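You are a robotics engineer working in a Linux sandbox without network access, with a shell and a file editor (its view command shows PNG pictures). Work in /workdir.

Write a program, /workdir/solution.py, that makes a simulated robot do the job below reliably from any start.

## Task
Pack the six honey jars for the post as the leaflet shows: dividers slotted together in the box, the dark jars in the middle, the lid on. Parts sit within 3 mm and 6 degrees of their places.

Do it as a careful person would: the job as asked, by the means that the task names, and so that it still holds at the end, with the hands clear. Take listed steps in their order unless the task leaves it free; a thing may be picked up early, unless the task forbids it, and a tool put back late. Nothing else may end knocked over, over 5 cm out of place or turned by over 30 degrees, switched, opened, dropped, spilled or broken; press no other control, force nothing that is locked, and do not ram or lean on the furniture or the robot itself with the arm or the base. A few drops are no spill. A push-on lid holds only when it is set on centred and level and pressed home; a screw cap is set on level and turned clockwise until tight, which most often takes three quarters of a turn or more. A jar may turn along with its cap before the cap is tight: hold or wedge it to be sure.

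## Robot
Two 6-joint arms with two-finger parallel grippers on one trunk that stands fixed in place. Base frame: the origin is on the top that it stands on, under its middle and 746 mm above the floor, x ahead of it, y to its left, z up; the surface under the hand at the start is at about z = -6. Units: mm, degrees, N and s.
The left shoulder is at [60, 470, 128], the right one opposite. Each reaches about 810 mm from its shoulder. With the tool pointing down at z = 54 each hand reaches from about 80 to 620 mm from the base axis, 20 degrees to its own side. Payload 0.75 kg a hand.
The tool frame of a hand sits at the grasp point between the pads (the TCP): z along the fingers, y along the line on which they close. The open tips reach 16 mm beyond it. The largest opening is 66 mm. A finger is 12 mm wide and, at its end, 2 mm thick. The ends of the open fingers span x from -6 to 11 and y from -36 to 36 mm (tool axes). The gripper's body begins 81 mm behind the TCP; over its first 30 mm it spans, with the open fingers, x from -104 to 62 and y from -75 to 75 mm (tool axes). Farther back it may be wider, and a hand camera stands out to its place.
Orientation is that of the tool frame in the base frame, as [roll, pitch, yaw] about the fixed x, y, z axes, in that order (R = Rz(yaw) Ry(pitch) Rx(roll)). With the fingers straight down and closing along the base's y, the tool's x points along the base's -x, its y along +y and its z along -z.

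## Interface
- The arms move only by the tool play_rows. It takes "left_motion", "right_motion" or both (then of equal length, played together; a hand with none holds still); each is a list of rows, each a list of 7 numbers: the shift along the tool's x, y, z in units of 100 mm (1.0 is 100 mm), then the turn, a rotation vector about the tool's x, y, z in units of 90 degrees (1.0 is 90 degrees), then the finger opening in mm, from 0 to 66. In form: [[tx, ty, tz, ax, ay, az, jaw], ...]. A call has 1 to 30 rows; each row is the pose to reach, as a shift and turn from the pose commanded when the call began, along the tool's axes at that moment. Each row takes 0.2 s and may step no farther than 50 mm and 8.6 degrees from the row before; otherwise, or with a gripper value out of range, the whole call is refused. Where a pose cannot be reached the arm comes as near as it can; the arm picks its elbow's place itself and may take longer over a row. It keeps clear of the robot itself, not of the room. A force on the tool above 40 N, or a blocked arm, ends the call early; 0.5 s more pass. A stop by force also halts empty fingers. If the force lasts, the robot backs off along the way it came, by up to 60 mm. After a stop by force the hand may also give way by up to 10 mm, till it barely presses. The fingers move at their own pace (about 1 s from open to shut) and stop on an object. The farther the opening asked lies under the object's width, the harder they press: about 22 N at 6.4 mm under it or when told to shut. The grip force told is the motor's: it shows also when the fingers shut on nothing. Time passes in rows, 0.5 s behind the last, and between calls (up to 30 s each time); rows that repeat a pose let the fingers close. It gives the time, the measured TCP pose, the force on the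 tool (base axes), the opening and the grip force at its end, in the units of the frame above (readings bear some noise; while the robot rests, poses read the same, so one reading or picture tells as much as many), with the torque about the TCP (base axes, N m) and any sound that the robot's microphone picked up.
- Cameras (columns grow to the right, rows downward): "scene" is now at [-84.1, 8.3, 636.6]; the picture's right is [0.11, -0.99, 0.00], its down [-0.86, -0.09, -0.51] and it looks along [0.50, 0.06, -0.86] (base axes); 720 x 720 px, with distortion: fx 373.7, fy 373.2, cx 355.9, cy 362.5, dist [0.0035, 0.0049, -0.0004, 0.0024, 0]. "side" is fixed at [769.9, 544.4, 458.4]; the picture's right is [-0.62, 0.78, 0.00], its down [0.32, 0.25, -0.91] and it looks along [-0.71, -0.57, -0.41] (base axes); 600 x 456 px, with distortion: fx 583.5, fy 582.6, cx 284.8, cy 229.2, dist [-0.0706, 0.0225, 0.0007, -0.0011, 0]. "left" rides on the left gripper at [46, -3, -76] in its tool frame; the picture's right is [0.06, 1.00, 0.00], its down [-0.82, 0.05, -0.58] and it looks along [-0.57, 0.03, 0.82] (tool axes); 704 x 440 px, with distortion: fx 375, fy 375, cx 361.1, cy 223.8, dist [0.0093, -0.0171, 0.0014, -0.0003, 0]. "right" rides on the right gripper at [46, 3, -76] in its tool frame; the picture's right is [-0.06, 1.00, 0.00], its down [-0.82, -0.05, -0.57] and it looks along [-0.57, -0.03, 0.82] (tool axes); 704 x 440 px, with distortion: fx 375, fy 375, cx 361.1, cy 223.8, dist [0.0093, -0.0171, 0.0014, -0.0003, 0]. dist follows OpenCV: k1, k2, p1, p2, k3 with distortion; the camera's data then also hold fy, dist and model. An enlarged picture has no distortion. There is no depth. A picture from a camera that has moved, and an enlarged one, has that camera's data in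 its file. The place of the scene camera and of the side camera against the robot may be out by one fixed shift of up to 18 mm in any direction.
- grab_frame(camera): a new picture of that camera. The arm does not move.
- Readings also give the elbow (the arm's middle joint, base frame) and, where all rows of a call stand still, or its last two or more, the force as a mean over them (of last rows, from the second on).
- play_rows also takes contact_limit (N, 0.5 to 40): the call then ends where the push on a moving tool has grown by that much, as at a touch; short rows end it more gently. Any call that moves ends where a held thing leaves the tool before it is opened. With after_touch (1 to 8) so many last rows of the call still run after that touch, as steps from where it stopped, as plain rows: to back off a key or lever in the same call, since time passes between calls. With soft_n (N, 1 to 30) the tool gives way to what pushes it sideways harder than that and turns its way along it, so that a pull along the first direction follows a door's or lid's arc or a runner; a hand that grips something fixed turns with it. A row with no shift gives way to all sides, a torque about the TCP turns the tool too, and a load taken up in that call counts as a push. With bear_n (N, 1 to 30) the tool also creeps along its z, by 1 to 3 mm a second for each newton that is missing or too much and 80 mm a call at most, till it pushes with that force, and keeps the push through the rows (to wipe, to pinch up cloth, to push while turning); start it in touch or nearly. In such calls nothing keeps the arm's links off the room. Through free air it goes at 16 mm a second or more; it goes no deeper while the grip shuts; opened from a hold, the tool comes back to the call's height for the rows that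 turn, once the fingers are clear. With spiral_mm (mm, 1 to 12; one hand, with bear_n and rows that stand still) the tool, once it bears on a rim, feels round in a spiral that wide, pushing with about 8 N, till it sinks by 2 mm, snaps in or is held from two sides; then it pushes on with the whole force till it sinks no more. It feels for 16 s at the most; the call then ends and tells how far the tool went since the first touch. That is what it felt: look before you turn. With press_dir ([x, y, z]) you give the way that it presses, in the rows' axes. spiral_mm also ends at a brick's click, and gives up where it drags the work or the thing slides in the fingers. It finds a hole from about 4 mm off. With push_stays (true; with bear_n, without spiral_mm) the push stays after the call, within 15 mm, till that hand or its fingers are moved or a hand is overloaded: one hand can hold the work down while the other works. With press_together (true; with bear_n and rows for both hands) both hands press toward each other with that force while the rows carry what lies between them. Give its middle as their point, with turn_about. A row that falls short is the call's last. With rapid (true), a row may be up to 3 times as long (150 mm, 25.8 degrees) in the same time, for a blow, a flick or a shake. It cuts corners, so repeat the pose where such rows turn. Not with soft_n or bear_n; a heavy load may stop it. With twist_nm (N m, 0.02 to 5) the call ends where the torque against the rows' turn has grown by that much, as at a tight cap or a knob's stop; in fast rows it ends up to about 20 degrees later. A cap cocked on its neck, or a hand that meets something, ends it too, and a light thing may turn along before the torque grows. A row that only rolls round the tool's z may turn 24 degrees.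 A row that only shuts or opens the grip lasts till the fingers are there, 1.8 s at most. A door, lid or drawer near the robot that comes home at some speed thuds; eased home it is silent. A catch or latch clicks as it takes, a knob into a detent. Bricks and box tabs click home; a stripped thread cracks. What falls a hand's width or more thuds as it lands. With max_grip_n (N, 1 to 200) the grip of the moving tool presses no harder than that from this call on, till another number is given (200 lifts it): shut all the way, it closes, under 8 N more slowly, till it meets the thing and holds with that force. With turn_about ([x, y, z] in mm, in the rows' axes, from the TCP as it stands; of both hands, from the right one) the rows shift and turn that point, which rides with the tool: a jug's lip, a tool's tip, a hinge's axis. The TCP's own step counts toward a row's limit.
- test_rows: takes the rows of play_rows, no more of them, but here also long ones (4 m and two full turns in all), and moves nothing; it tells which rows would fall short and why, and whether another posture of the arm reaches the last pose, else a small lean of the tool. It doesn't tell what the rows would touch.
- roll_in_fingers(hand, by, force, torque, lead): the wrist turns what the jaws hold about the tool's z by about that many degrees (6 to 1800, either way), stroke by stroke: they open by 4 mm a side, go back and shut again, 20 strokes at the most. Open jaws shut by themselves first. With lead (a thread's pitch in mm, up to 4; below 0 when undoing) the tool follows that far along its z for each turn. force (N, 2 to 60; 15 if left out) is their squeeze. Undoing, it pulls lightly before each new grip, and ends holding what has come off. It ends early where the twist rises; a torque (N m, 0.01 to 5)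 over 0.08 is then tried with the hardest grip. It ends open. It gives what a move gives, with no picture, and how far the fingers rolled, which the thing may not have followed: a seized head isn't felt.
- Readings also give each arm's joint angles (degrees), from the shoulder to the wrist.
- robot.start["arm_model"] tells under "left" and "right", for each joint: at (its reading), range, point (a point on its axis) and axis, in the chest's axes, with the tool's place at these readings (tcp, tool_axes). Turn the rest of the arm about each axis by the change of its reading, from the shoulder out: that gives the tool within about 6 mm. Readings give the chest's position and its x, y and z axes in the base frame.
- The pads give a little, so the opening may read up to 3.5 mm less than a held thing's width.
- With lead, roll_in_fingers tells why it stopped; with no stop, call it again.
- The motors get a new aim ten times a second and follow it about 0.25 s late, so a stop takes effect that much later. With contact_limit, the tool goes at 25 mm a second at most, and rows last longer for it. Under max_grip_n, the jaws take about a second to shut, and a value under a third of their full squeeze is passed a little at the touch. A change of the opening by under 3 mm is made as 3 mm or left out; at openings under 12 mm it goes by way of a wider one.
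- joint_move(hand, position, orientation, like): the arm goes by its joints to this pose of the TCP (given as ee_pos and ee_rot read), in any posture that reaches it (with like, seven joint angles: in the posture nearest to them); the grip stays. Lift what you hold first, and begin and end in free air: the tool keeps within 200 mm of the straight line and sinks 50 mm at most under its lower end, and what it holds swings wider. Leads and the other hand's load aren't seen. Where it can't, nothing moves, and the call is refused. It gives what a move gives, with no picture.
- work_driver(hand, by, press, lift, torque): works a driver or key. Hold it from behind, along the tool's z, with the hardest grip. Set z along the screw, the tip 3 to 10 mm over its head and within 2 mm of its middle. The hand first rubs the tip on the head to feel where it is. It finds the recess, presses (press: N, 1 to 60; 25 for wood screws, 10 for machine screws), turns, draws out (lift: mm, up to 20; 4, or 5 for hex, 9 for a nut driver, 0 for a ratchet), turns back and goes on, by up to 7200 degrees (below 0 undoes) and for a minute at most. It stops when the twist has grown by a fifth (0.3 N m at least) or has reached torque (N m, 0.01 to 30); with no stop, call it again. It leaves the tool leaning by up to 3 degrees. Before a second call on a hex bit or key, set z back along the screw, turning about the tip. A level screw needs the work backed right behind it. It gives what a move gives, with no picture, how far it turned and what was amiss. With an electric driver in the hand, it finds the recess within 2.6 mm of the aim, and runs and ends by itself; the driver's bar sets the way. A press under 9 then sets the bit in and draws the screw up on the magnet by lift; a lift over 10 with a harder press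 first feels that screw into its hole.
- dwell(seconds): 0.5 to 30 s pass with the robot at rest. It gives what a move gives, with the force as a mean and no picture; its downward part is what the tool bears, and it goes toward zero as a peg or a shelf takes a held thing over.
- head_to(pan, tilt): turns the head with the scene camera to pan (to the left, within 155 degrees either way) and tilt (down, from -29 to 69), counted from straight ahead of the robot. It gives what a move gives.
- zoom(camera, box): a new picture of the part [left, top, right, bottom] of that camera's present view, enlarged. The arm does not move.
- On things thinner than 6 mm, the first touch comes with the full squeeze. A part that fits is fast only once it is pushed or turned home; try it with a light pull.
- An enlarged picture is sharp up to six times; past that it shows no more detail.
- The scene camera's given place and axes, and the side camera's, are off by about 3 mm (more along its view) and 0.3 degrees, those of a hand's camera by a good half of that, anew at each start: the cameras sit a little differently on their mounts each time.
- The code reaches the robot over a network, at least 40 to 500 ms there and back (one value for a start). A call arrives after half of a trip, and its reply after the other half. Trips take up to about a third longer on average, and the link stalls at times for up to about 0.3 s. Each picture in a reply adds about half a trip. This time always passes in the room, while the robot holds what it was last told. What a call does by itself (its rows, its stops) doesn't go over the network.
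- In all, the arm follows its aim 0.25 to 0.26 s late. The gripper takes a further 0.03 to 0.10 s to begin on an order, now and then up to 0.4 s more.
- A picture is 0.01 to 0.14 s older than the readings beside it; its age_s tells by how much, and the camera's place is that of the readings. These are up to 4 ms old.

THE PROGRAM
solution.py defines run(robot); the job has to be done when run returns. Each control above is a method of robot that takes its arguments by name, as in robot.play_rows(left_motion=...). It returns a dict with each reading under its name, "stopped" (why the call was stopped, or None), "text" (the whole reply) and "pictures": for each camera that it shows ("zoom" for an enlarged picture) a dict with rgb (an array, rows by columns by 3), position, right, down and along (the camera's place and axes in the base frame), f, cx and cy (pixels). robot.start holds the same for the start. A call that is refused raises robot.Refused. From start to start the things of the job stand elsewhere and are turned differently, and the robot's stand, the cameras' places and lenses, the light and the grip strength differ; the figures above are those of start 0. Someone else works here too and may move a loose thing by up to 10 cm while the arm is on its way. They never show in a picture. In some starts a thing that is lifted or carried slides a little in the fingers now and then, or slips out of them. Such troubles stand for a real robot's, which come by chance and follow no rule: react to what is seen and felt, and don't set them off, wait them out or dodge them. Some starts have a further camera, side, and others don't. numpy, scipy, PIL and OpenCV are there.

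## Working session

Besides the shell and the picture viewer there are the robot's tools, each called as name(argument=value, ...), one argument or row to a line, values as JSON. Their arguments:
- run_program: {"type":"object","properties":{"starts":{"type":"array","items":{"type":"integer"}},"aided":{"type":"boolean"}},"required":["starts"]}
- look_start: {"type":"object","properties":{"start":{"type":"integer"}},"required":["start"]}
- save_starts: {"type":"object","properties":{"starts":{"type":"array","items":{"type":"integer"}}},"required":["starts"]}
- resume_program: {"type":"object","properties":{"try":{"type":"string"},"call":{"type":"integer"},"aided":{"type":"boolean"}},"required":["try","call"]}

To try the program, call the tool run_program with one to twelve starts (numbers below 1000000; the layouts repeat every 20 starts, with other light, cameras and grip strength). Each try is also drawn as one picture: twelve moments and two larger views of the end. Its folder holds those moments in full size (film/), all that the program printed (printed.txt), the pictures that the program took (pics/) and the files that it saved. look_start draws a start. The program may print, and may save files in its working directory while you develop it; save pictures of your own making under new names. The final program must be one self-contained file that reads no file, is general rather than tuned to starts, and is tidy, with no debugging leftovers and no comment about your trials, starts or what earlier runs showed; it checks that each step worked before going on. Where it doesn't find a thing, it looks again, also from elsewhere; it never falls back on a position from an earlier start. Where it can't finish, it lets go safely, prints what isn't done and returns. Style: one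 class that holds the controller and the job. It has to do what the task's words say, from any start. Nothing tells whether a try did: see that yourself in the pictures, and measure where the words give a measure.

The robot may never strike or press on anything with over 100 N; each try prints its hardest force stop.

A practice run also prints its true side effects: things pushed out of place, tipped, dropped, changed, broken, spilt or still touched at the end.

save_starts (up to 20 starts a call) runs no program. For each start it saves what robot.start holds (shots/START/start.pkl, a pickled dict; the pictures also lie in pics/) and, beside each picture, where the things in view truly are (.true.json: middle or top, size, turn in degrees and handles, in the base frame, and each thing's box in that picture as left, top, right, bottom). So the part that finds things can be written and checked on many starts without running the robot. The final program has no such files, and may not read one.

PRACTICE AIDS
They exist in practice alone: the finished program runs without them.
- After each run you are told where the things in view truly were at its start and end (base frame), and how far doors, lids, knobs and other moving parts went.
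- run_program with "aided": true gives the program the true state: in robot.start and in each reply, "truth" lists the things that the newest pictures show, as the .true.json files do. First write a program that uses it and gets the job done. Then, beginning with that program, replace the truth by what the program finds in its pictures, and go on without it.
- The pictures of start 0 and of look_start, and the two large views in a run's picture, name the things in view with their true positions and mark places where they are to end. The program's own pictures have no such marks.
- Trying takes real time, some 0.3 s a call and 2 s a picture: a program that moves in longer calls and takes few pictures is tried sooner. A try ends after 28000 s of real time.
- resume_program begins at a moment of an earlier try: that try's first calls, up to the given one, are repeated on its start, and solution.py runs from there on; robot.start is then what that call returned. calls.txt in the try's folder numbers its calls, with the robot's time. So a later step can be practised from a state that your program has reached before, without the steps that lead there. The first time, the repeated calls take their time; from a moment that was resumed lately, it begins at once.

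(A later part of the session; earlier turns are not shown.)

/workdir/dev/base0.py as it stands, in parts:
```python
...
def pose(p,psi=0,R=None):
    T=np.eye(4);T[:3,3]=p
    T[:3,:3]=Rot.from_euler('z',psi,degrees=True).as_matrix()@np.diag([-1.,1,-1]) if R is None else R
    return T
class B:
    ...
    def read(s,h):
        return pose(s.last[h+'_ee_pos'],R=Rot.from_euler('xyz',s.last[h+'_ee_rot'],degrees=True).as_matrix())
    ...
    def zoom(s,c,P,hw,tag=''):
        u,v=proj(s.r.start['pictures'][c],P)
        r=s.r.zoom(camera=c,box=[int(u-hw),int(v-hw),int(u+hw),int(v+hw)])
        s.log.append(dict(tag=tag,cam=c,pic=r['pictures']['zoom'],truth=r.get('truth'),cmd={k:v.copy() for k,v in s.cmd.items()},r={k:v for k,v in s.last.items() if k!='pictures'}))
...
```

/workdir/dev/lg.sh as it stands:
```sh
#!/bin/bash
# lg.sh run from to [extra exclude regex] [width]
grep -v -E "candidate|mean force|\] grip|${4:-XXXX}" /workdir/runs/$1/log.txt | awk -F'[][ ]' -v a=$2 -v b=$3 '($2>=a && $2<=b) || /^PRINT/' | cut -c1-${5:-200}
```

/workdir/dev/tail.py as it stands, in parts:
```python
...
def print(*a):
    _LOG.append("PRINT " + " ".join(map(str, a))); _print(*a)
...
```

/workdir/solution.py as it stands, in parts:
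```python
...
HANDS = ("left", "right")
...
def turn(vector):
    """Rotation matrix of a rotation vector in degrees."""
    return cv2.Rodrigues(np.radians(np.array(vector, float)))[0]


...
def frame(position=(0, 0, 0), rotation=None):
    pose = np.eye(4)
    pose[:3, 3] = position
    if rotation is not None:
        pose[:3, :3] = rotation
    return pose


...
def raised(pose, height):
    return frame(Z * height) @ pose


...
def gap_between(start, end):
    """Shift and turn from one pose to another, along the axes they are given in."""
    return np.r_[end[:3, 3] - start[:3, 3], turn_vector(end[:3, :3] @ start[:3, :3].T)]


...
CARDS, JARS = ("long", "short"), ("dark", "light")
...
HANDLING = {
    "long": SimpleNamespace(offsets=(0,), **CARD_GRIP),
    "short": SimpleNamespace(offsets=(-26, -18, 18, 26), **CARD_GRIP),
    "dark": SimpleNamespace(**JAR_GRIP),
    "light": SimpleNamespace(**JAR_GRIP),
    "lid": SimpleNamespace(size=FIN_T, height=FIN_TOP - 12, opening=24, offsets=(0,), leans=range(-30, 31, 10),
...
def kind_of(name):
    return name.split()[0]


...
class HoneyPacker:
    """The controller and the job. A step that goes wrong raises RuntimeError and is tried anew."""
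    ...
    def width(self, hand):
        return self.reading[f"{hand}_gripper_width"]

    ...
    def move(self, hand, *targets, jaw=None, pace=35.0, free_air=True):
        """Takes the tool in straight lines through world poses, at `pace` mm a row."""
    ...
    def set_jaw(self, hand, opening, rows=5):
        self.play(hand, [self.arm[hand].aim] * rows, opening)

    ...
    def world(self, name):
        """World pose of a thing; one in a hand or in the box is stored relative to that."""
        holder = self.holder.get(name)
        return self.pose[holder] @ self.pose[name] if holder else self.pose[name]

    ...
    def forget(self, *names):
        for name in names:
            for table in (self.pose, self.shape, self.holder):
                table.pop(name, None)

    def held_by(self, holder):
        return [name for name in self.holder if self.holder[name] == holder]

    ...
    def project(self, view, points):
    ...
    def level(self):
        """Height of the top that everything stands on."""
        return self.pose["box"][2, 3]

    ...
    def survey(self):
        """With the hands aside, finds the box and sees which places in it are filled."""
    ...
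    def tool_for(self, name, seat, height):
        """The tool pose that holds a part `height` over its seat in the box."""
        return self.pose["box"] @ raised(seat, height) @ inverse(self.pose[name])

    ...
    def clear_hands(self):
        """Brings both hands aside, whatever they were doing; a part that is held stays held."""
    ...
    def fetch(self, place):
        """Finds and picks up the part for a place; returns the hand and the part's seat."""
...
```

run_program(
  starts=[14,15,16,17,18,19,20,21,23,24,28,32],
  aided=true,
)

```text
start 14: the program ran to its end; ended at 489 s after 405 calls; force stops 0; side effects: none; picture: runs/012_start14/film.png
truly, at the start (base frame, mm): honey gift box middle [232.0, 0.0, 15.0], turned 157.0 degrees; long card divider middle [266.0, 235.0, 21.0], turned -89.0 degrees; short card divider middle [166.0, 233.0, 21.0], turned -89.0 degrees; short card divider middle [216.0, 234.0, 21.0], turned -89.0 degrees; green box lid middle [354.0, 236.0, 41.0], turned -89.0 degrees; light honey jar middle [294.0, -203.0, 36.0], turned 87.0 degrees; light honey jar middle [208.0, -280.0, 36.0], turned 87.0 degrees; light honey jar middle [376.0, -207.0, 36.0], turned 87.0 degrees; light honey jar middle [290.0, -284.0, 36.0], turned 87.0 degrees; dark honey jar middle [212.0, -165.0, 36.0], turned 144.0 degrees; dark honey jar middle [404.0, -305.0, 36.0], turned -42.0 degrees; honey pack leaflet middle [554.0, 125.0, 127.0], turned -89.0 degrees; divider board middle [271.0, 235.0, 5.0], turned -89.0 degrees; jar board middle [292.0, -243.0, -1.0], turned -93.0 degrees; small orange t-shirt middle [545.0, -429.0, 29.0], its own corners (two of the hem, then the upper outer ends) [[539.0, -473.0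, -4.0], [517.0, -424.0, -3.0], [531.0, -314.0, -4.0], [603.0, -467.0, -4.0]], the middle of its top edge [544.0, -399.0, 51.0], 18% lying open
truly, at the end (base frame, mm): honey gift box middle [233.0, 3.0, 15.0], turned 156.0 degrees; long card divider middle [233.0, 3.0, 17.0], turned -23.0 degrees; short card divider middle [209.0, 14.0, 17.0], turned -114.0 degrees; short card divider middle [256.0, -7.0, 17.0], turned -113.0 degrees; green box lid middle [233.0, 2.0, 57.0], turned -23.0 degrees; light honey jar middle [194.0, 47.0, 32.0], turned 94.0 degrees; light honey jar middle [175.0, 0.0, 32.0], turned 94.0 degrees; light honey jar middle [291.0, 6.0, 32.0], turned 95.0 degrees; light honey jar middle [270.0, -42.0, 32.0], turned 94.0 degrees; dark honey jar middle [243.0, 25.0, 32.0], turned 151.0 degrees; dark honey jar middle [223.0, -22.0, 32.0], turned -38.0 degrees; jar board middle [292.0, -244.0, -1.0], turned -93.0 degrees; divider board middle [270.0, 235.0, 5.0], turned -89.0 degrees; small orange t-shirt middle [545.0, -429.0, 29.0], its own corners (two of the hem, then the upper outer ends) [[539.0, -473.0, -4.0], [517.0, -424.0, -3.0], [531.0, -314.0, -4.0], [603.0, -467.0, -4.0]], the middle of its top edge [544.0, -399.0, 51.0], 18% lying open; honey pack leaflet middle [554.0, 125.0, 127.0], turned -89.0 degrees
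Setback: the left hand was stopped: stopped in row 10 (left hand): the held thing left the tool; the commanded pose is now the measured one
The jars are packed and the lid is on.
real 554 cpu 40

start 15: the program ran to its end; ended at 523 s after 374 calls; force stops 0; side effects: none; picture: runs/012_start15/film.png
truly, at the start (base frame, mm): honey gift box middle [133.0, -39.0, 17.0], turned 85.0 degrees; long card divider middle [146.0, 184.0, 23.0], turned -84.0 degrees; short card divider middle [47.0, 174.0, 23.0], turned -84.0 degrees; short card divider middle [97.0, 179.0, 23.0], turned -84.0 degrees; green box lid middle [234.0, 193.0, 44.0], turned -84.0 degrees; light honey jar middle [179.0, -190.0, 38.0], turned 93.0 degrees; light honey jar middle [100.0, -276.0, 38.0], turned 93.0 degrees; light honey jar middle [261.0, -187.0, 38.0], turned 93.0 degrees; light honey jar middle [182.0, -272.0, 38.0], turned 93.0 degrees; dark honey jar middle [97.0, -194.0, 38.0], turned 93.0 degrees; dark honey jar middle [271.0, -308.0, 38.0], turned 34.0 degrees; small orange t-shirt middle [432.0, -435.0, 29.0], its own corners (two of the hem, then the upper outer ends) [[510.0, -426.0, -1.0], [439.0, -438.0, -1.0], [378.0, -339.0, -1.0], [490.0, -509.0, -2.0]], the middle of its top edge [347.0, -416.0, 2.0], 20% lying open; jar board middle [180.0, -231.0, 1.0], turned -87.0 degrees
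truly, at the end (base frame, mm): honey gift box middle [133.0, -39.0, 17.0], turned 85.0 degrees; long card divider middle [133.0, -39.0, 19.0], turned -95.0 degrees; short card divider middle [135.0, -13.0, 19.0], turned -5.0 degrees; short card divider middle [130.0, -65.0, 19.0], turned -5.0 degrees; green box lid middle [133.0, -39.0, 60.0], turned -95.0 degrees; light honey jar middle [163.0, 11.0, 34.0], turned 88.0 degrees; light honey jar middle [154.0, -92.0, 34.0], turned 88.0 degrees; light honey jar middle [102.0, -89.0, 34.0], turned 88.0 degrees; light honey jar middle [112.0, 16.0, 34.0], turned 88.0 degrees; dark honey jar middle [159.0, -40.0, 34.0], turned 86.0 degrees; dark honey jar middle [107.0, -37.0, 34.0], turned 75.0 degrees; small orange t-shirt middle [432.0, -435.0, 29.0], its own corners (two of the hem, then the upper outer ends) [[510.0, -426.0, -1.0], [439.0, -438.0, -1.0], [378.0, -339.0, -1.0], [490.0, -509.0, -2.0]], the middle of its top edge [347.0, -416.0, 2.0], 20% lying open; jar board middle [180.0, -231.0, 1.0], turned -87.0 degrees; divider board middle [151.0, 184.0, 7.0], turned -84.0 degrees; honey pack leaflet middle [441.0, -28.0, 130.0], turned -86.0 degrees
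The jars are packed and the lid is on.
real 576 cpu 40

start 16: the program ran to its end; ended at 441 s after 386 calls; force stops 0; side effects: none; picture: runs/012_start16/film.png
truly, at the start (base frame, mm): honey gift box middle [147.0, -28.0, 11.0], turned -104.0 degrees; long card divider middle [193.0, 234.0, 17.0], turned -89.0 degrees; short card divider middle [93.0, 231.0, 17.0], turned -89.0 degrees; short card divider middle [143.0, 232.0, 17.0], turned -89.0 degrees; green box lid middle [281.0, 236.0, 38.0], turned -89.0 degrees; light honey jar middle [215.0, -199.0, 32.0], turned 89.0 degrees; light honey jar middle [132.0, -280.0, 32.0], turned 89.0 degrees; light honey jar middle [297.0, -200.0, 32.0], turned 89.0 degrees; light honey jar middle [214.0, -281.0, 32.0], turned 89.0 degrees; dark honey jar middle [133.0, -198.0, 32.0], turned 89.0 degrees; dark honey jar middle [304.0, -313.0, 32.0], turned -7.0 degrees; honey pack leaflet middle [473.0, -22.0, 124.0], turned -93.0 degrees; small orange t-shirt middle [435.0, -446.0, 26.0], its own corners (two of the hem, then the upper outer ends) [[427.0, -489.0, -7.0], [408.0, -439.0, -7.0], [428.0, -330.0, -8.0], [491.0, -487.0, -8.0]], the middle of its top edge [436.0, -416.0, 48.0], 18% lying open; jar board middle [214.0, -240.0, -5.0], turned -91.0 degrees; divider board middle [198.0, 234.0, 1.0], turned -89.0 degrees
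truly, at the end (base frame, mm): honey gift box middle [147.0, -26.0, 11.0], turned -104.0 degrees; long card divider middle [147.0, -26.0, 13.0], turned -104.0 degrees; short card divider middle [153.0, 0.0, 13.0], turned -14.0 degrees; short card divider middle [141.0, -50.0, 13.0], turned -14.0 degrees; green box lid middle [147.0, -26.0, 54.0], turned -104.0 degrees; light honey jar middle [135.0, 32.0, 28.0], turned 90.0 degrees; light honey jar middle [160.0, -83.0, 28.0], turned 89.0 degrees; light honey jar middle [109.0, -69.0, 28.0], turned 91.0 degrees; light honey jar middle [185.0, 19.0, 28.0], turned 90.0 degrees; dark honey jar middle [174.0, -32.0, 28.0], turned 91.0 degrees; dark honey jar middle [122.0, -19.0, 28.0], turned -5.0 degrees; jar board middle [214.0, -240.0, -5.0], turned -91.0 degrees; small orange t-shirt middle [435.0, -446.0, 26.0], its own corners (two of the hem, then the upper outer ends) [[427.0, -489.0, -7.0], [408.0, -439.0, -7.0], [428.0, -330.0, -8.0], [491.0, -487.0, -8.0]], the middle of its top edge [436.0, -416.0, 48.0], 18% lying open; divider board middle [198.0, 234.0, 1.0], turned -89.0 degrees
The jars are packed and the lid is on.
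real 530 cpu 39

start 17: the program ran to its end; ended at 459 s after 389 calls; force stops 0; side effects: none; picture: runs/012_start17/film.png
truly, at the start (base frame, mm): honey gift box middle [217.0, 14.0, 15.0], turned -89.0 degrees; long card divider middle [269.0, 255.0, 21.0], turned -103.0 degrees; short card divider middle [172.0, 278.0, 21.0], turned -103.0 degrees; short card divider middle [220.0, 266.0, 21.0], turned -103.0 degrees; green box lid middle [355.0, 235.0, 41.0], turned -103.0 degrees; light honey jar middle [271.0, -161.0, 36.0], turned 82.0 degrees; light honey jar middle [178.0, -230.0, 36.0], turned 82.0 degrees; light honey jar middle [353.0, -172.0, 36.0], turned 82.0 degrees; light honey jar middle [260.0, -242.0, 36.0], turned 82.0 degrees; dark honey jar middle [200.0, -128.0, 36.0], turned -61.0 degrees; dark honey jar middle [341.0, -254.0, 36.0], turned 82.0 degrees; jar board middle [266.0, -201.0, -1.0], turned -98.0 degrees; divider board middle [274.0, 254.0, 5.0], turned -103.0 degrees; honey pack leaflet middle [542.0, -14.0, 127.0], turned -94.0 degrees; small orange t-shirt middle [485.0, -413.0, 26.0], its own corners (two of the hem, then the upper outer ends) [[564.0, -413.0, -4.0], [492.0, -417.0, -4.0], [442.0, -312.0, -4.0], [535.0, -493.0, -4.0]], the middle of its top edge [403.0, -385.0, 0.0], 20% lying open
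truly, at the end (base frame, mm): honey gift box middle [217.0, 17.0, 15.0], turned -89.0 degrees; long card divider middle [217.0, 17.0, 17.0], turned -89.0 degrees; short card divider middle [218.0, -9.0, 17.0], turned 1.0 degrees; green box lid middle [215.0, 16.0, 57.0], turned -89.0 degrees; light honey jar middle [189.0, 68.0, 32.0], turned 82.0 degrees; light honey jar middle [243.0, -35.0, 32.0], turned 83.0 degrees; light honey jar middle [241.0, 70.0, 32.0], turned 81.0 degrees; light honey jar middle [192.0, -35.0, 32.0], turned 82.0 degrees; dark honey jar middle [243.0, 17.0, 32.0], turned -61.0 degrees; dark honey jar middle [191.0, 16.0, 32.0], turned 84.0 degrees; divider board middle [272.0, 254.0, 5.0], turned -103.0 degrees; jar board middle [266.0, -201.0, -1.0], turned -98.0 degrees; small orange t-shirt middle [485.0, -413.0, 26.0], its own corners (two of the hem, then the upper outer ends) [[564.0, -413.0, -4.0], [492.0, -417.0, -4.0], [442.0, -312.0, -4.0], [535.0, -493.0, -4.0]], the middle of its top edge [403.0, -385.0, 0.0], 20% lying open
The jars are packed and the lid is on.
real 541 cpu 39

start 18: the program ran to its end; ended at 424 s after 361 calls; force stops 0; side effects: none; picture: runs/012_start18/film.png
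truly, at the start (base frame, mm): honey gift box middle [197.0, 27.0, 14.0], turned 77.0 degrees; long card divider middle [239.0, 254.0, 20.0], turned -91.0 degrees; short card divider middle [139.0, 257.0, 20.0], turned -91.0 degrees; short card divider middle [189.0, 256.0, 20.0], turned -91.0 degrees; green box lid middle [327.0, 252.0, 41.0], turned -91.0 degrees; light honey jar middle [240.0, -145.0, 35.0], turned 81.0 degrees; light honey jar middle [146.0, -213.0, 35.0], turned 81.0 degrees; light honey jar middle [321.0, -158.0, 35.0], turned 81.0 degrees; light honey jar middle [227.0, -226.0, 35.0], turned 81.0 degrees; dark honey jar middle [173.0, -117.0, 35.0], turned -145.0 degrees; dark honey jar middle [300.0, -268.0, 35.0], turned 68.0 degrees; honey pack leaflet middle [503.0, 13.0, 127.0], turned -91.0 degrees; jar board middle [234.0, -186.0, -2.0], turned -99.0 degrees; divider board middle [244.0, 254.0, 4.0], turned -91.0 degrees; small orange t-shirt middle [464.0, -393.0, 29.0], its own corners (two of the hem, then the upper outer ends) [[472.0, -350.0, -5.0], [490.0, -400.0, -4.0], [471.0, -509.0, -5.0], [407.0, -352.0, -5.0]], the middle of its top edge [463.0, -423.0, 50.0], 18% lying open
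truly, at the end (base frame, mm): honey gift box middle [198.0, 29.0, 14.0], turned 77.0 degrees; long card divider middle [198.0, 29.0, 16.0], turned -103.0 degrees; short card divider middle [203.0, 54.0, 16.0], turned -13.0 degrees; short card divider middle [192.0, 4.0, 16.0], turned -13.0 degrees; green box lid middle [198.0, 28.0, 56.0], turned -103.0 degrees; light honey jar middle [235.0, 72.0, 31.0], turned 97.0 degrees; light honey jar middle [210.0, -29.0, 31.0], turned 83.0 degrees; light honey jar middle [160.0, -17.0, 31.0], turned 83.0 degrees; light honey jar middle [185.0, 84.0, 31.0], turned 84.0 degrees; dark honey jar middle [174.0, 35.0, 31.0], turned -142.0 degrees; dark honey jar middle [224.0, 24.0, 31.0], turned 71.0 degrees; divider board middle [243.0, 255.0, 4.0], turned -91.0 degrees; small orange t-shirt middle [464.0, -393.0, 29.0], its own corners (two of the hem, then the upper outer ends) [[472.0, -350.0, -5.0], [490.0, -400.0, -4.0], [471.0, -509.0, -5.0], [407.0, -352.0, -5.0]], the middle of its top edge [463.0, -423.0, 50.0], 18% lying open; jar board middle [234.0, -186.0, -2.0], turned -99.0 degrees
The jars are packed and the lid is on.
real 510 cpu 39

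start 19: the program ran to its end; ended at 577 s after 424 calls; force stops 0; side effects: none; picture: runs/012_start19/film.png
truly, at the start (base frame, mm): honey gift box middle [268.0, -16.0, 20.0], turned -91.0 degrees; long card divider middle [296.0, 245.0, 26.0], turned -98.0 degrees; short card divider middle [197.0, 259.0, 26.0], turned -98.0 degrees; short card divider middle [246.0, 252.0, 26.0], turned -98.0 degrees; green box lid middle [383.0, 233.0, 46.0], turned -98.0 degrees; light honey jar middle [316.0, -183.0, 41.0], turned 81.0 degrees; light honey jar middle [223.0, -252.0, 41.0], turned 81.0 degrees; light honey jar middle [397.0, -195.0, 41.0], turned 81.0 degrees; light honey jar middle [304.0, -264.0, 41.0], turned 81.0 degrees; dark honey jar middle [235.0, -171.0, 41.0], turned 81.0 degrees; dark honey jar middle [385.0, -276.0, 41.0], turned 81.0 degrees; jar board middle [310.0, -224.0, 4.0], turned -99.0 degrees; small orange t-shirt middle [540.0, -396.0, 34.0], its own corners (two of the hem, then the upper outer ends) [[548.0, -353.0, 1.0], [567.0, -403.0, 1.0], [549.0, -512.0, 1.0], [483.0, -356.0, 1.0]], the middle of its top edge [540.0, -426.0, 56.0], 18% lying open; divider board middle [301.0, 245.0, 10.0], turned -98.0 degrees; honey pack leaflet middle [571.0, 26.0, 132.0], turned -91.0 degrees
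truly, at the end (base frame, mm): honey gift box middle [268.0, -14.0, 20.0], turned -91.0 degrees; long card divider middle [269.0, -14.0, 22.0], turned -91.0 degrees; short card divider middle [269.0, 13.0, 22.0], turned -1.0 degrees; short card divider middle [268.0, -41.0, 22.0], turned -1.0 degrees; green box lid middle [269.0, -14.0, 62.0], turned -91.0 degrees; light honey jar middle [244.0, 39.0, 37.0], turned 80.0 degrees; light honey jar middle [242.0, -65.0, 37.0], turned 81.0 degrees; light honey jar middle [294.0, -66.0, 37.0], turned 81.0 degrees; light honey jar middle [296.0, 37.0, 37.0], turned 82.0 degrees; dark honey jar middle [241.0, -14.0, 37.0], turned 80.0 degrees; dark honey jar middle [294.0, -17.0, 37.0], turned 81.0 degrees; divider board middle [300.0, 245.0, 10.0], turned -98.0 degrees; jar board middle [310.0, -224.0, 4.0], turned -99.0 degrees; small orange t-shirt middle [540.0, -396.0, 34.0], its own corners (two of the hem, then the upper outer ends) [[548.0, -353.0, 1.0], [567.0, -403.0, 1.0], [549.0, -512.0, 1.0], [483.0, -356.0, 1.0]], the middle of its top edge [540.0, -426.0, 56.0], 18% lying open
The jars are packed and the lid is on.
real 627 cpu 40

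start 20: the program ran to its end; ended at 511 s after 372 calls; force stops 0; side effects: none; picture: runs/012_start20/film.png
truly, at the start (base frame, mm): honey gift box middle [169.0, 65.0, 11.0], turned 94.0 degrees; long card divider middle [264.0, 277.0, 17.0], turned -91.0 degrees; short card divider middle [164.0, 278.0, 17.0], turned -91.0 degrees; short card divider middle [214.0, 278.0, 17.0], turned -91.0 degrees; green box lid middle [352.0, 276.0, 37.0], turned -91.0 degrees; light honey jar middle [237.0, -133.0, 32.0], turned 89.0 degrees; light honey jar middle [154.0, -214.0, 32.0], turned 89.0 degrees; light honey jar middle [319.0, -134.0, 32.0], turned 89.0 degrees; light honey jar middle [236.0, -215.0, 32.0], turned 89.0 degrees; dark honey jar middle [155.0, -132.0, 32.0], turned 89.0 degrees; dark honey jar middle [304.0, -247.0, 32.0], turned 46.0 degrees; jar board middle [236.0, -174.0, -5.0], turned -91.0 degrees; honey pack leaflet middle [518.0, 30.0, 123.0], turned -93.0 degrees; divider board middle [269.0, 277.0, 1.0], turned -91.0 degrees; small orange t-shirt middle [464.0, -401.0, 25.0], its own corners (two of the hem, then the upper outer ends) [[454.0, -444.0, -8.0], [437.0, -393.0, -8.0], [461.0, -285.0, -8.0], [519.0, -444.0, -8.0]], the middle of its top edge [466.0, -371.0, 47.0], 18% lying open
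truly, at the end (base frame, mm): honey gift box middle [169.0, 68.0, 11.0], turned 94.0 degrees; long card divider middle [169.0, 68.0, 13.0], turned -86.0 degrees; short card divider middle [167.0, 94.0, 13.0], turned 3.0 degrees; short card divider middle [170.0, 43.0, 13.0], turned 4.0 degrees; green box lid middle [169.0, 68.0, 53.0], turned -86.0 degrees; light honey jar middle [140.0, 118.0, 28.0], turned 94.0 degrees; light honey jar middle [198.0, 17.0, 28.0], turned 93.0 degrees; light honey jar middle [191.0, 120.0, 28.0], turned 124.0 degrees; light honey jar middle [147.0, 15.0, 28.0], turned 95.0 degrees; dark honey jar middle [143.0, 66.0, 28.0], turned 94.0 degrees; dark honey jar middle [194.0, 70.0, 28.0], turned 49.0 degrees; divider board middle [270.0, 277.0, 1.0], turned -90.0 degrees; small orange t-shirt middle [464.0, -401.0, 25.0], its own corners (two of the hem, then the upper outer ends) [[454.0, -444.0, -8.0], [437.0, -393.0, -8.0], [461.0, -285.0, -8.0], [519.0, -444.0, -8.0]], the middle of its top edge [466.0, -371.0, 47.0], 18% lying open; jar board middle [236.0, -174.0, -5.0], turned -91.0 degrees
The jars are packed and the lid is on.
real 578 cpu 37

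start 21: the program ran to its end; ended at 578 s after 383 calls; force stops 0; side effects: none; picture: runs/012_start21/film.png
truly, at the start (base frame, mm): honey gift box middle [264.0, -31.0, 16.0], turned 144.0 degrees; long card divider middle [270.0, 198.0, 22.0], turned -91.0 degrees; short card divider middle [170.0, 199.0, 22.0], turned -91.0 degrees; short card divider middle [220.0, 199.0, 22.0], turned -91.0 degrees; green box lid middle [358.0, 197.0, 42.0], turned -91.0 degrees; light honey jar middle [272.0, -209.0, 37.0], turned 96.0 degrees; light honey jar middle [212.0, -305.0, 37.0], turned -149.0 degrees; light honey jar middle [353.0, -201.0, 37.0], turned 96.0 degrees; light honey jar middle [280.0, -291.0, 37.0], turned 96.0 degrees; dark honey jar middle [194.0, -193.0, 37.0], turned 130.0 degrees; dark honey jar middle [372.0, -308.0, 37.0], turned -93.0 degrees; honey pack leaflet middle [549.0, -6.0, 128.0], turned -93.0 degrees; divider board middle [275.0, 198.0, 6.0], turned -91.0 degrees; jar board middle [276.0, -250.0, 0.0], turned -84.0 degrees; small orange t-shirt middle [500.0, -470.0, 27.0], its own corners (two of the hem, then the upper outer ends) [[579.0, -468.0, -3.0], [506.0, -474.0, -3.0], [454.0, -370.0, -3.0], [551.0, -548.0, -3.0]], the middle of its top edge [416.0, -444.0, 1.0], 20% lying open
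truly, at the end (base frame, mm): honey gift box middle [263.0, -31.0, 16.0], turned 144.0 degrees; long card divider middle [263.0, -31.0, 18.0], turned -36.0 degrees; short card divider middle [242.0, -15.0, 18.0], turned -126.0 degrees; short card divider middle [284.0, -45.0, 18.0], turned -126.0 degrees; green box lid middle [263.0, -32.0, 58.0], turned -35.0 degrees; light honey jar middle [206.0, -21.0, 33.0], turned 89.0 degrees; light honey jar middle [319.0, -40.0, 33.0], turned -155.0 degrees; light honey jar middle [290.0, -82.0, 33.0], turned 91.0 degrees; light honey jar middle [235.0, 20.0, 33.0], turned 89.0 degrees; dark honey jar middle [277.0, -10.0, 33.0], turned 124.0 degrees; dark honey jar middle [247.0, -53.0, 33.0], turned -98.0 degrees; jar board middle [276.0, -250.0, 0.0], turned -84.0 degrees; divider board middle [273.0, 199.0, 6.0], turned -91.0 degrees; small orange t-shirt middle [500.0, -470.0, 27.0], its own corners (two of the hem, then the upper outer ends) [[579.0, -468.0, -3.0], [506.0, -474.0, -3.0], [454.0, -370.0, -3.0], [551.0, -548.0, -3.0]], the middle of its top edge [416.0, -444.0, 1.0], 20% lying open
The jars are packed and the lid is on.
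real 615 cpu 41

start 23: the program ran to its end; ended at 487 s after 388 calls; force stops 0; side effects: none; picture: runs/012_start23/film.png
truly, at the start (base frame, mm): honey gift box middle [168.0, -39.0, 15.0], turned -72.0 degrees; long card divider middle [169.0, 200.0, 21.0], turned -94.0 degrees; short card divider middle [69.0, 207.0, 21.0], turned -94.0 degrees; short card divider middle [119.0, 203.0, 21.0], turned -94.0 degrees; green box lid middle [257.0, 193.0, 41.0], turned -94.0 degrees; light honey jar middle [184.0, -194.0, 36.0], turned 91.0 degrees; light honey jar middle [104.0, -277.0, 36.0], turned 91.0 degrees; light honey jar middle [266.0, -193.0, 36.0], turned 91.0 degrees; light honey jar middle [186.0, -276.0, 36.0], turned 91.0 degrees; dark honey jar middle [102.0, -195.0, 36.0], turned 91.0 degrees; dark honey jar middle [257.0, -282.0, 36.0], turned -16.0 degrees; honey pack leaflet middle [452.0, -18.0, 127.0], turned -89.0 degrees; divider board middle [174.0, 199.0, 5.0], turned -94.0 degrees; small orange t-shirt middle [436.0, -427.0, 26.0], its own corners (two of the hem, then the upper outer ends) [[357.0, -433.0, -4.0], [429.0, -423.0, -4.0], [486.0, -524.0, -4.0], [380.0, -351.0, -4.0]], the middle of its top edge [520.0, -448.0, 0.0], 21% lying open; jar board middle [185.0, -235.0, -1.0], turned -89.0 degrees
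truly, at the end (base frame, mm): honey gift box middle [168.0, -36.0, 15.0], turned -72.0 degrees; long card divider middle [168.0, -36.0, 17.0], turned -72.0 degrees; short card divider middle [159.0, -12.0, 17.0], turned -162.0 degrees; green box lid middle [167.0, -37.0, 57.0], turned -72.0 degrees; light honey jar middle [127.0, 5.0, 32.0], turned 106.0 degrees; light honey jar middle [209.0, -78.0, 32.0], turned 94.0 degrees; light honey jar middle [176.0, 21.0, 32.0], turned 94.0 degrees; light honey jar middle [160.0, -94.0, 32.0], turned 97.0 degrees; dark honey jar middle [191.0, -28.0, 32.0], turned 94.0 degrees; dark honey jar middle [144.0, -45.0, 32.0], turned -11.0 degrees; small orange t-shirt middle [436.0, -427.0, 26.0], its own corners (two of the hem, then the upper outer ends) [[357.0, -433.0, -4.0], [429.0, -423.0, -4.0], [486.0, -524.0, -4.0], [380.0, -351.0, -4.0]], the middle of its top edge [520.0, -448.0, 0.0], 21% lying open; jar board middle [185.0, -235.0, -1.0], turned -89.0 degrees; divider board middle [174.0, 199.0, 5.0], turned -94.0 degrees; honey pack leaflet middle [452.0, -18.0, 127.0], turned -89.0 degrees
Setback: the left hand was stopped: stopped in row 6 (left hand): the held thing left the tool; the commanded pose is now the measured one
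The jars are packed and the lid is on.
real 559 cpu 41

start 24: the program ran to its end; ended at 431 s after 379 calls; force stops 0; side effects: none; picture: runs/012_start24/film.png
truly, at the start (base frame, mm): honey gift box middle [233.0, 52.0, 11.0], turned -96.0 degrees; long card divider middle [283.0, 256.0, 17.0], turned -94.0 degrees; short card divider middle [183.0, 263.0, 17.0], turned -94.0 degrees; short card divider middle [233.0, 259.0, 17.0], turned -94.0 degrees; green box lid middle [371.0, 250.0, 37.0], turned -94.0 degrees; light honey jar middle [276.0, -124.0, 32.0], turned 95.0 degrees; light honey jar middle [201.0, -213.0, 32.0], turned 95.0 degrees; light honey jar middle [358.0, -117.0, 32.0], turned 95.0 degrees; light honey jar middle [283.0, -206.0, 32.0], turned 95.0 degrees; dark honey jar middle [194.0, -131.0, 32.0], turned 95.0 degrees; dark honey jar middle [358.0, -228.0, 32.0], turned -94.0 degrees; jar board middle [279.0, -165.0, -5.0], turned -85.0 degrees; divider board middle [288.0, 256.0, 1.0], turned -94.0 degrees; honey pack leaflet middle [542.0, 47.0, 123.0], turned -93.0 degrees; small orange t-shirt middle [499.0, -399.0, 25.0], its own corners (two of the hem, then the upper outer ends) [[490.0, -443.0, -8.0], [473.0, -392.0, -8.0], [496.0, -283.0, -8.0], [555.0, -442.0, -9.0]], the middle of its top edge [501.0, -370.0, 47.0], 18% lying open
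truly, at the end (base frame, mm): honey gift box middle [235.0, 54.0, 10.0], turned -96.0 degrees; long card divider middle [234.0, 54.0, 12.0], turned -96.0 degrees; short card divider middle [237.0, 79.0, 12.0], turned -6.0 degrees; short card divider middle [232.0, 29.0, 12.0], turned -6.0 degrees; green box lid middle [235.0, 53.0, 53.0], turned -96.0 degrees; light honey jar middle [215.0, 107.0, 27.0], turned 90.0 degrees; light honey jar middle [204.0, 5.0, 27.0], turned 90.0 degrees; light honey jar middle [256.0, -1.0, 27.0], turned 90.0 degrees; light honey jar middle [265.0, 102.0, 27.0], turned 119.0 degrees; dark honey jar middle [208.0, 56.0, 27.0], turned 90.0 degrees; dark honey jar middle [259.0, 50.0, 27.0], turned -99.0 degrees; divider board middle [288.0, 256.0, 1.0], turned -94.0 degrees; small orange t-shirt middle [499.0, -399.0, 25.0], its own corners (two of the hem, then the upper outer ends) [[490.0, -443.0, -8.0], [473.0, -392.0, -8.0], [496.0, -283.0, -8.0], [555.0, -442.0, -9.0]], the middle of its top edge [501.0, -370.0, 47.0], 18% lying open; jar board middle [279.0, -165.0, -5.0], turned -85.0 degrees
The jars are packed and the lid is on.
real 517 cpu 39

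start 28: the program ran to its end; ended at 190 s after 177 calls; force stops 0; side effects: none; picture: runs/012_start28/film.png
truly, at the start (base frame, mm): honey gift box middle [282.0, 45.0, 12.0], turned 92.0 degrees; long card divider middle [341.0, 276.0, 18.0], turned -91.0 degrees; short card divider middle [241.0, 278.0, 18.0], turned -91.0 degrees; short card divider middle [291.0, 277.0, 18.0], turned -91.0 degrees; green box lid middle [429.0, 274.0, 38.0], turned -91.0 degrees; light honey jar middle [357.0, -137.0, 33.0], turned 84.0 degrees; light honey jar middle [266.0, -210.0, 33.0], turned 84.0 degrees; light honey jar middle [438.0, -146.0, 33.0], turned 84.0 degrees; light honey jar middle [348.0, -219.0, 33.0], turned 84.0 degrees; dark honey jar middle [275.0, -128.0, 33.0], turned 84.0 degrees; dark honey jar middle [409.0, -251.0, 33.0], turned 84.0 degrees; jar board middle [352.0, -178.0, -4.0], turned -96.0 degrees; divider board middle [346.0, 276.0, 2.0], turned -91.0 degrees; honey pack leaflet middle [608.0, 26.0, 124.0], turned -89.0 degrees; small orange t-shirt middle [583.0, -400.0, 26.0], its own corners (two of the hem, then the upper outer ends) [[576.0, -444.0, -7.0], [556.0, -394.0, -7.0], [573.0, -284.0, -7.0], [641.0, -439.0, -7.0]], the middle of its top edge [583.0, -370.0, 48.0], 18% lying open
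truly, at the end (base frame, mm): honey gift box middle [283.0, 45.0, 12.0], turned 92.0 degrees; long card divider middle [283.0, 45.0, 14.0], turned -88.0 degrees; short card divider middle [282.0, 72.0, 14.0], turned 2.0 degrees; short card divider middle [283.0, 20.0, 14.0], turned 2.0 degrees; green box lid middle [428.0, 274.0, 38.0], turned -91.0 degrees; light honey jar middle [357.0, -137.0, 33.0], turned 84.0 degrees; light honey jar middle [267.0, -210.0, 33.0], turned 84.0 degrees; light honey jar middle [438.0, -146.0, 33.0], turned 84.0 degrees; light honey jar middle [348.0, -219.0, 33.0], turned 84.0 degrees; dark honey jar middle [256.0, 43.0, 29.0], turned 85.0 degrees; dark honey jar middle [409.0, -251.0, 33.0], turned 84.0 degrees; divider board middle [345.0, 276.0, 2.0], turned -91.0 degrees; jar board middle [352.0, -178.0, -4.0], turned -96.0 degrees; small orange t-shirt middle [583.0, -400.0, 26.0], its own corners (two of the hem, then the upper outer ends) [[576.0, -444.0, -7.0], [556.0, -394.0, -7.0], [573.0, -284.0, -7.0], [641.0, -439.0, -7.0]], the middle of its top edge [583.0, -370.0, 48.0], 18% lying open
Setback: the dark jar 2 is not to be seen
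Setback: the dark jar 2 is not to be seen
Setback: the dark jar 2 is not to be seen
Not done: dark jar 2, light jar 1, light jar 2, light jar 3, light jar 4, lid on top
real 254 cpu 24

start 32: the program ran to its end; ended at 422 s after 371 calls; force stops 0; side effects: none; picture: runs/012_start32/film.png
truly, at the start (base frame, mm): honey gift box middle [221.0, 30.0, 10.0], turned 21.0 degrees; long card divider middle [268.0, 260.0, 16.0], turned -89.0 degrees; short card divider middle [168.0, 258.0, 16.0], turned -89.0 degrees; short card divider middle [218.0, 259.0, 16.0], turned -89.0 degrees; green box lid middle [356.0, 261.0, 37.0], turned -89.0 degrees; light honey jar middle [269.0, -167.0, 31.0], turned 88.0 degrees; light honey jar middle [184.0, -247.0, 31.0], turned 88.0 degrees; light honey jar middle [351.0, -170.0, 31.0], turned 88.0 degrees; light honey jar middle [266.0, -249.0, 31.0], turned 88.0 degrees; dark honey jar middle [187.0, -151.0, 31.0], turned -31.0 degrees; dark honey jar middle [365.0, -273.0, 31.0], turned 101.0 degrees; divider board middle [273.0, 260.0, 0.0], turned -89.0 degrees; honey pack leaflet middle [534.0, 26.0, 123.0], turned -91.0 degrees; jar board middle [268.0, -208.0, -6.0], turned -92.0 degrees; small orange t-shirt middle [498.0, -401.0, 25.0], its own corners (two of the hem, then the upper outer ends) [[506.0, -357.0, -9.0], [525.0, -408.0, -8.0], [506.0, -517.0, -9.0], [441.0, -360.0, -9.0]], the middle of its top edge [497.0, -431.0, 46.0], 18% lying open
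truly, at the end (base frame, mm): honey gift box middle [221.0, 31.0, 10.0], turned 21.0 degrees; long card divider middle [221.0, 31.0, 12.0], turned -159.0 degrees; short card divider middle [245.0, 40.0, 12.0], turned -69.0 degrees; short card divider middle [197.0, 22.0, 12.0], turned -69.0 degrees; green box lid middle [221.0, 30.0, 53.0], turned -159.0 degrees; light honey jar middle [164.0, 36.0, 27.0], turned 95.0 degrees; light honey jar middle [279.0, 27.0, 27.0], turned 94.0 degrees; light honey jar middle [182.0, -12.0, 27.0], turned 94.0 degrees; light honey jar middle [260.0, 73.0, 27.0], turned 92.0 degrees; dark honey jar middle [231.0, 6.0, 27.0], turned -24.0 degrees; dark honey jar middle [212.0, 55.0, 27.0], turned 107.0 degrees; divider board middle [272.0, 260.0, 0.0], turned -89.0 degrees; jar board middle [267.0, -208.0, -6.0], turned -92.0 degrees; small orange t-shirt middle [498.0, -401.0, 25.0], its own corners (two of the hem, then the upper outer ends) [[506.0, -357.0, -9.0], [525.0, -408.0, -8.0], [506.0, -517.0, -9.0], [441.0, -360.0, -9.0]], the middle of its top edge [497.0, -431.0, 46.0], 18% lying open
The jars are packed and the lid is on.
real 509 cpu 38
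```

```bash
cd /workdir && cat > dev/ev.py <<'E'
import sys,re,numpy as np,glob
np.set_printoptions(precision=1,suppress=True,linewidth=200)
A=[]
for d in sorted(sum((glob.glob(f'/workdir/runs/{r}') for r in sys.argv[1:]),[])):
    txt=open(d+'/log.txt').read()
    L=[eval(m[2]) for m in re.finditer(r'\[(\d+)\] truth (.*)',txt)]
    B=[t for t in L if 'gift box' in t[0]]
    if not B: continue
    b=B[-1];a=np.radians(b[4]);R=np.array([[np.cos(a),np.sin(a)],[-np.sin(a),np.cos(a)]]);out=[]
    for nm,x,y,z in [('dark',0,26,17),('dark',0,-26,17)]+[('light',i*52,j*26,17) for i in(1,-1) for j in(1,-1)]+[('green',0,0,42.5)]:
        c=[np.r_[R@(np.array(t[1:3])-b[1:3])-[x,y],t[3]-b[3]-z] for t in L if t[0].startswith(nm)]
        c=[e for e in c if np.linalg.norm(e[:2])<12 and abs(e[2])<2]
        out.append(np.linalg.norm(c[-1][:2]) if c else np.nan)
        if c and nm!='green':A.append(c[-1][:2])
    print(d.split('/')[-1],np.array(out))
A=np.array(A);print('rms',np.sqrt((A**2).mean(0)),'max',abs(A).max(0),np.percentile(np.linalg.norm(A,axis=1),[50,90,99]))
E
python3 dev/ev.py '011*' '012*'; for s in 14 23; do n=$(grep -m1 '!!' runs/012_start$s/log.txt | sed 's/^\[\([0-9]*\).*/\1/'); dev/lg.sh 012_start$s $((n-12)) $((n+10)) "joints|fit#|settle|in box|PRINT" 130; done; grep -E "^\[1(5[0-9]) " runs/012_start28/log.txt | grep -E "candidate dark|dalo" | head -14 | cut -c1-120
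```

```text
011_start1 [1.6 1.2 0.6 0.9 0.6 0.6 nan]
011_start10 [1.6 0.9 1.4 1.7 1.8 1.1 0. ]
011_start11 [1.  1.1 1.1 1.4 1.5 1.8 1.4]
011_start12 [1.7 0.7 0.7 0.6 1.  0.8 2. ]
011_start13 [1.8 1.4 1.  0.9 1.5 0.6 1. ]
011_start3 [1.7 2.  nan 0.5 0.8 1.8 nan]
011_start4 [nan nan nan nan nan nan nan]
011_start5 [0.9 1.4 1.3 2.1 0.4 1.1 1. ]
011_start8 [1.1 nan nan nan nan nan nan]
011_start9 [1.7 0.8 1.  1.9 1.7 1.8 1. ]
012_start14 [1.4 1.8 0.4 2.3 0.1 0.4 1. ]
012_start15 [0.7 2.3 2.  1.5 0.8 2.1 1. ]
012_start16 [1.8 0.7 0.4 1.2 0.9 1.4 0. ]
012_start17 [0.5 0.5 1.  0.5 1.2 1.2 2.2]
012_start18 [1.3 1.1 1.6 1.8 1.5 2.2 1. ]
012_start19 [3.5 1.8 1.1 1.  1.9 1.2 1.4]
012_start20 [1.2 1.  1.2 2.7 0.4 2.  1. ]
012_start21 [1.  0.3 1.4 0.6 1.4 0.6 1.4]
012_start23 [1.7 1.2 0.6 0.8 0.8 0.5 1.4]
012_start24 [2.3 1.3 0.8 0.3 1.6 0.6 1. ]
012_start28 [1.5 nan nan nan nan nan nan]
012_start32 [0.4 1.  0.9 1.6 1.1 0.2 1. ]
rms [1.1 0.8] max [3.5 1.8] [1.1 1.9 2.6]
[354 423] plan lid on top 1.09 left 271.26 0.00 [ 1.5 0. 73. ]
[366] !! stopped in row 10 (left hand): the held thing left the tool; the commanded pose is now the measured one {'stopped in row 
[369] truth ('green box lid', 319.0, 173.0, 41.0, -65.0, 0)
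[371 449] ===== lid on top
[373 449] plan lid on top 0.69 left 295.26 0.00 [ 1.5 0. 73. ]
[335] truth ('light honey jar', 209.0, -78.0, 32.0, 94.0, 0)
[336 421] ===== lid on top
[338 421] plan lid on top 0.51 left 265.93 0.00 [ 1.5 0. 73. ]
[345] !! stopped in row 6 (left hand): the held thing left the tool; the commanded pose is now the measured one {'stopped in row 6
[349] truth ('green box lid', 256.0, 194.0, 41.0, -94.0, 0)
[351 442] ===== lid on top
[353 442] plan lid on top 0.52 left 265.88 0.00 [ 1.5 0. 73. ]
```

```bash
cd /workdir; awk '/===== dark jar 2/{n++} n==1' runs/012_start28/log.txt | grep -E "candidate dark|dalo" | head -14 | cut -c1-120
```

```text
[160 181] candidate dark [320. 360. 1.37] 0 0.53
[160 181] candidate dark [280. 364. 1.37] 0 0.41
[160 181] candidate dark [244. 364. 1.37] 0 0.37
[160 181] candidate dark [208. 364. 1.37] 0 0.34
[160 181] candidate dark [ 416. -236. 1.37] 0 0.32
[160 181] candidate dark [248. 52. 1.37] 0 0.27
[160 181] candidate dark [540. 172. 1.37] 0 0.26
[160 181] candidate dark [296. 128. 1.37] 0 0.23
[161 181] fit#82 s:dalo0=0.07/7 dark loose 0[-1.7 2.9 0.6 -0. -0. 0. ]
[161 181] fit#83 s:dalo0=0.04/4 dark loose 0[ 0.6 5.4 3.6 -0. 0. 0. ]
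[161 181] fit#84 s:dalo0=0.04/4 dark loose 0[-1.2 6.8 3.4 -0. -0. 0. ]
[161 181] fit#85 s:dalo0=0.04/4 dark loose 0[1.2 1.4 1.3 0. 0. 0. ]
[161 181] candidate dark [320. 344. 18.37] 80 0.65
[161 181] candidate dark [312. 184. 18.37] 260 0.63
```

```bash
cd /workdir && cat > dev/tail_drop.py <<'E'

def _droprun(self):
    rng = np.random.default_rng(int(abs(self.robot.start['left_ee_pos'][0]) * 1000 + self.robot.start['pictures']['scene']['f'] * 100))
    data = []
    def snap(place):
        self.robot.dwell(seconds=2)
        r = self.robot.grab_frame(camera="scene"); pics = [r["pictures"]["scene"]]
        for y in (230, 0, -230):
            px = self.project(self.overview, self.pose['box'][:3, 3] + [50, y, 0]).astype(int)
            pics.append(self.robot.zoom(camera="scene", box=[int(px[0]-110), int(px[1]-110), int(px[0]+110), int(px[1]+110)])["pictures"]["zoom"])
        for p in pics: p['rgb'] = cv2.imencode('.png', p['rgb'])[1]
        data.append(dict(place=place, pics=pics, truth=r.get('truth'), reading={k: v for k, v in self.reading.items() if k != 'pictures'}, pose=dict(self.pose), white=self.white, n=self.robot.n))
        pickle.dump(data, open('drops.pkl', 'wb'))
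    for place in ["long divider", "short divider 1", "short divider 2", "dark jar 1", "dark jar 2", "light jar 1", "light jar 2", "light jar 3", "lid on top"]:
        try:
            self.clear_hands(); self.survey()
            hand, seat = self.fetch(place)
            kind = kind_of(place)
            rise = max(20, self.level() + (66 if kind in CARDS else 88) - self.world(place)[2, 3])
            start, end = raised(self.pose[hand], rise), self.tool_for(place, seat, HANDLING[kind].clearance)
            self.move(hand, raised(self.pose[hand], 20), pace=8, free_air=False)
            t = rng.uniform(-0.15, 0.9)
            if t < 0: self.move(hand, raised(start, t * 200))
            else:
                g = gap_between(start, end) * t
                self.move(hand, start, frame(start[:3, 3] + g[:3] * [1, 1, 0], turn(g[3:]) @ start[:3, :3]))
            self.set_jaw(hand, self.width(hand) + 8)
            self.forget(place); self.clear_hands(); snap(place)
        except RuntimeError as e:
            print(place, str(e)[:50])
            for h in HANDS:
                if self.held_by(h): self.set_jaw(h, self.width(h) + 8); self.forget(*self.held_by(h))
HoneyPacker.run = _droprun
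E
cat src/*.py dev/tail.py dev/tail_drop.py > solution.py
```

```text
(no output)
```

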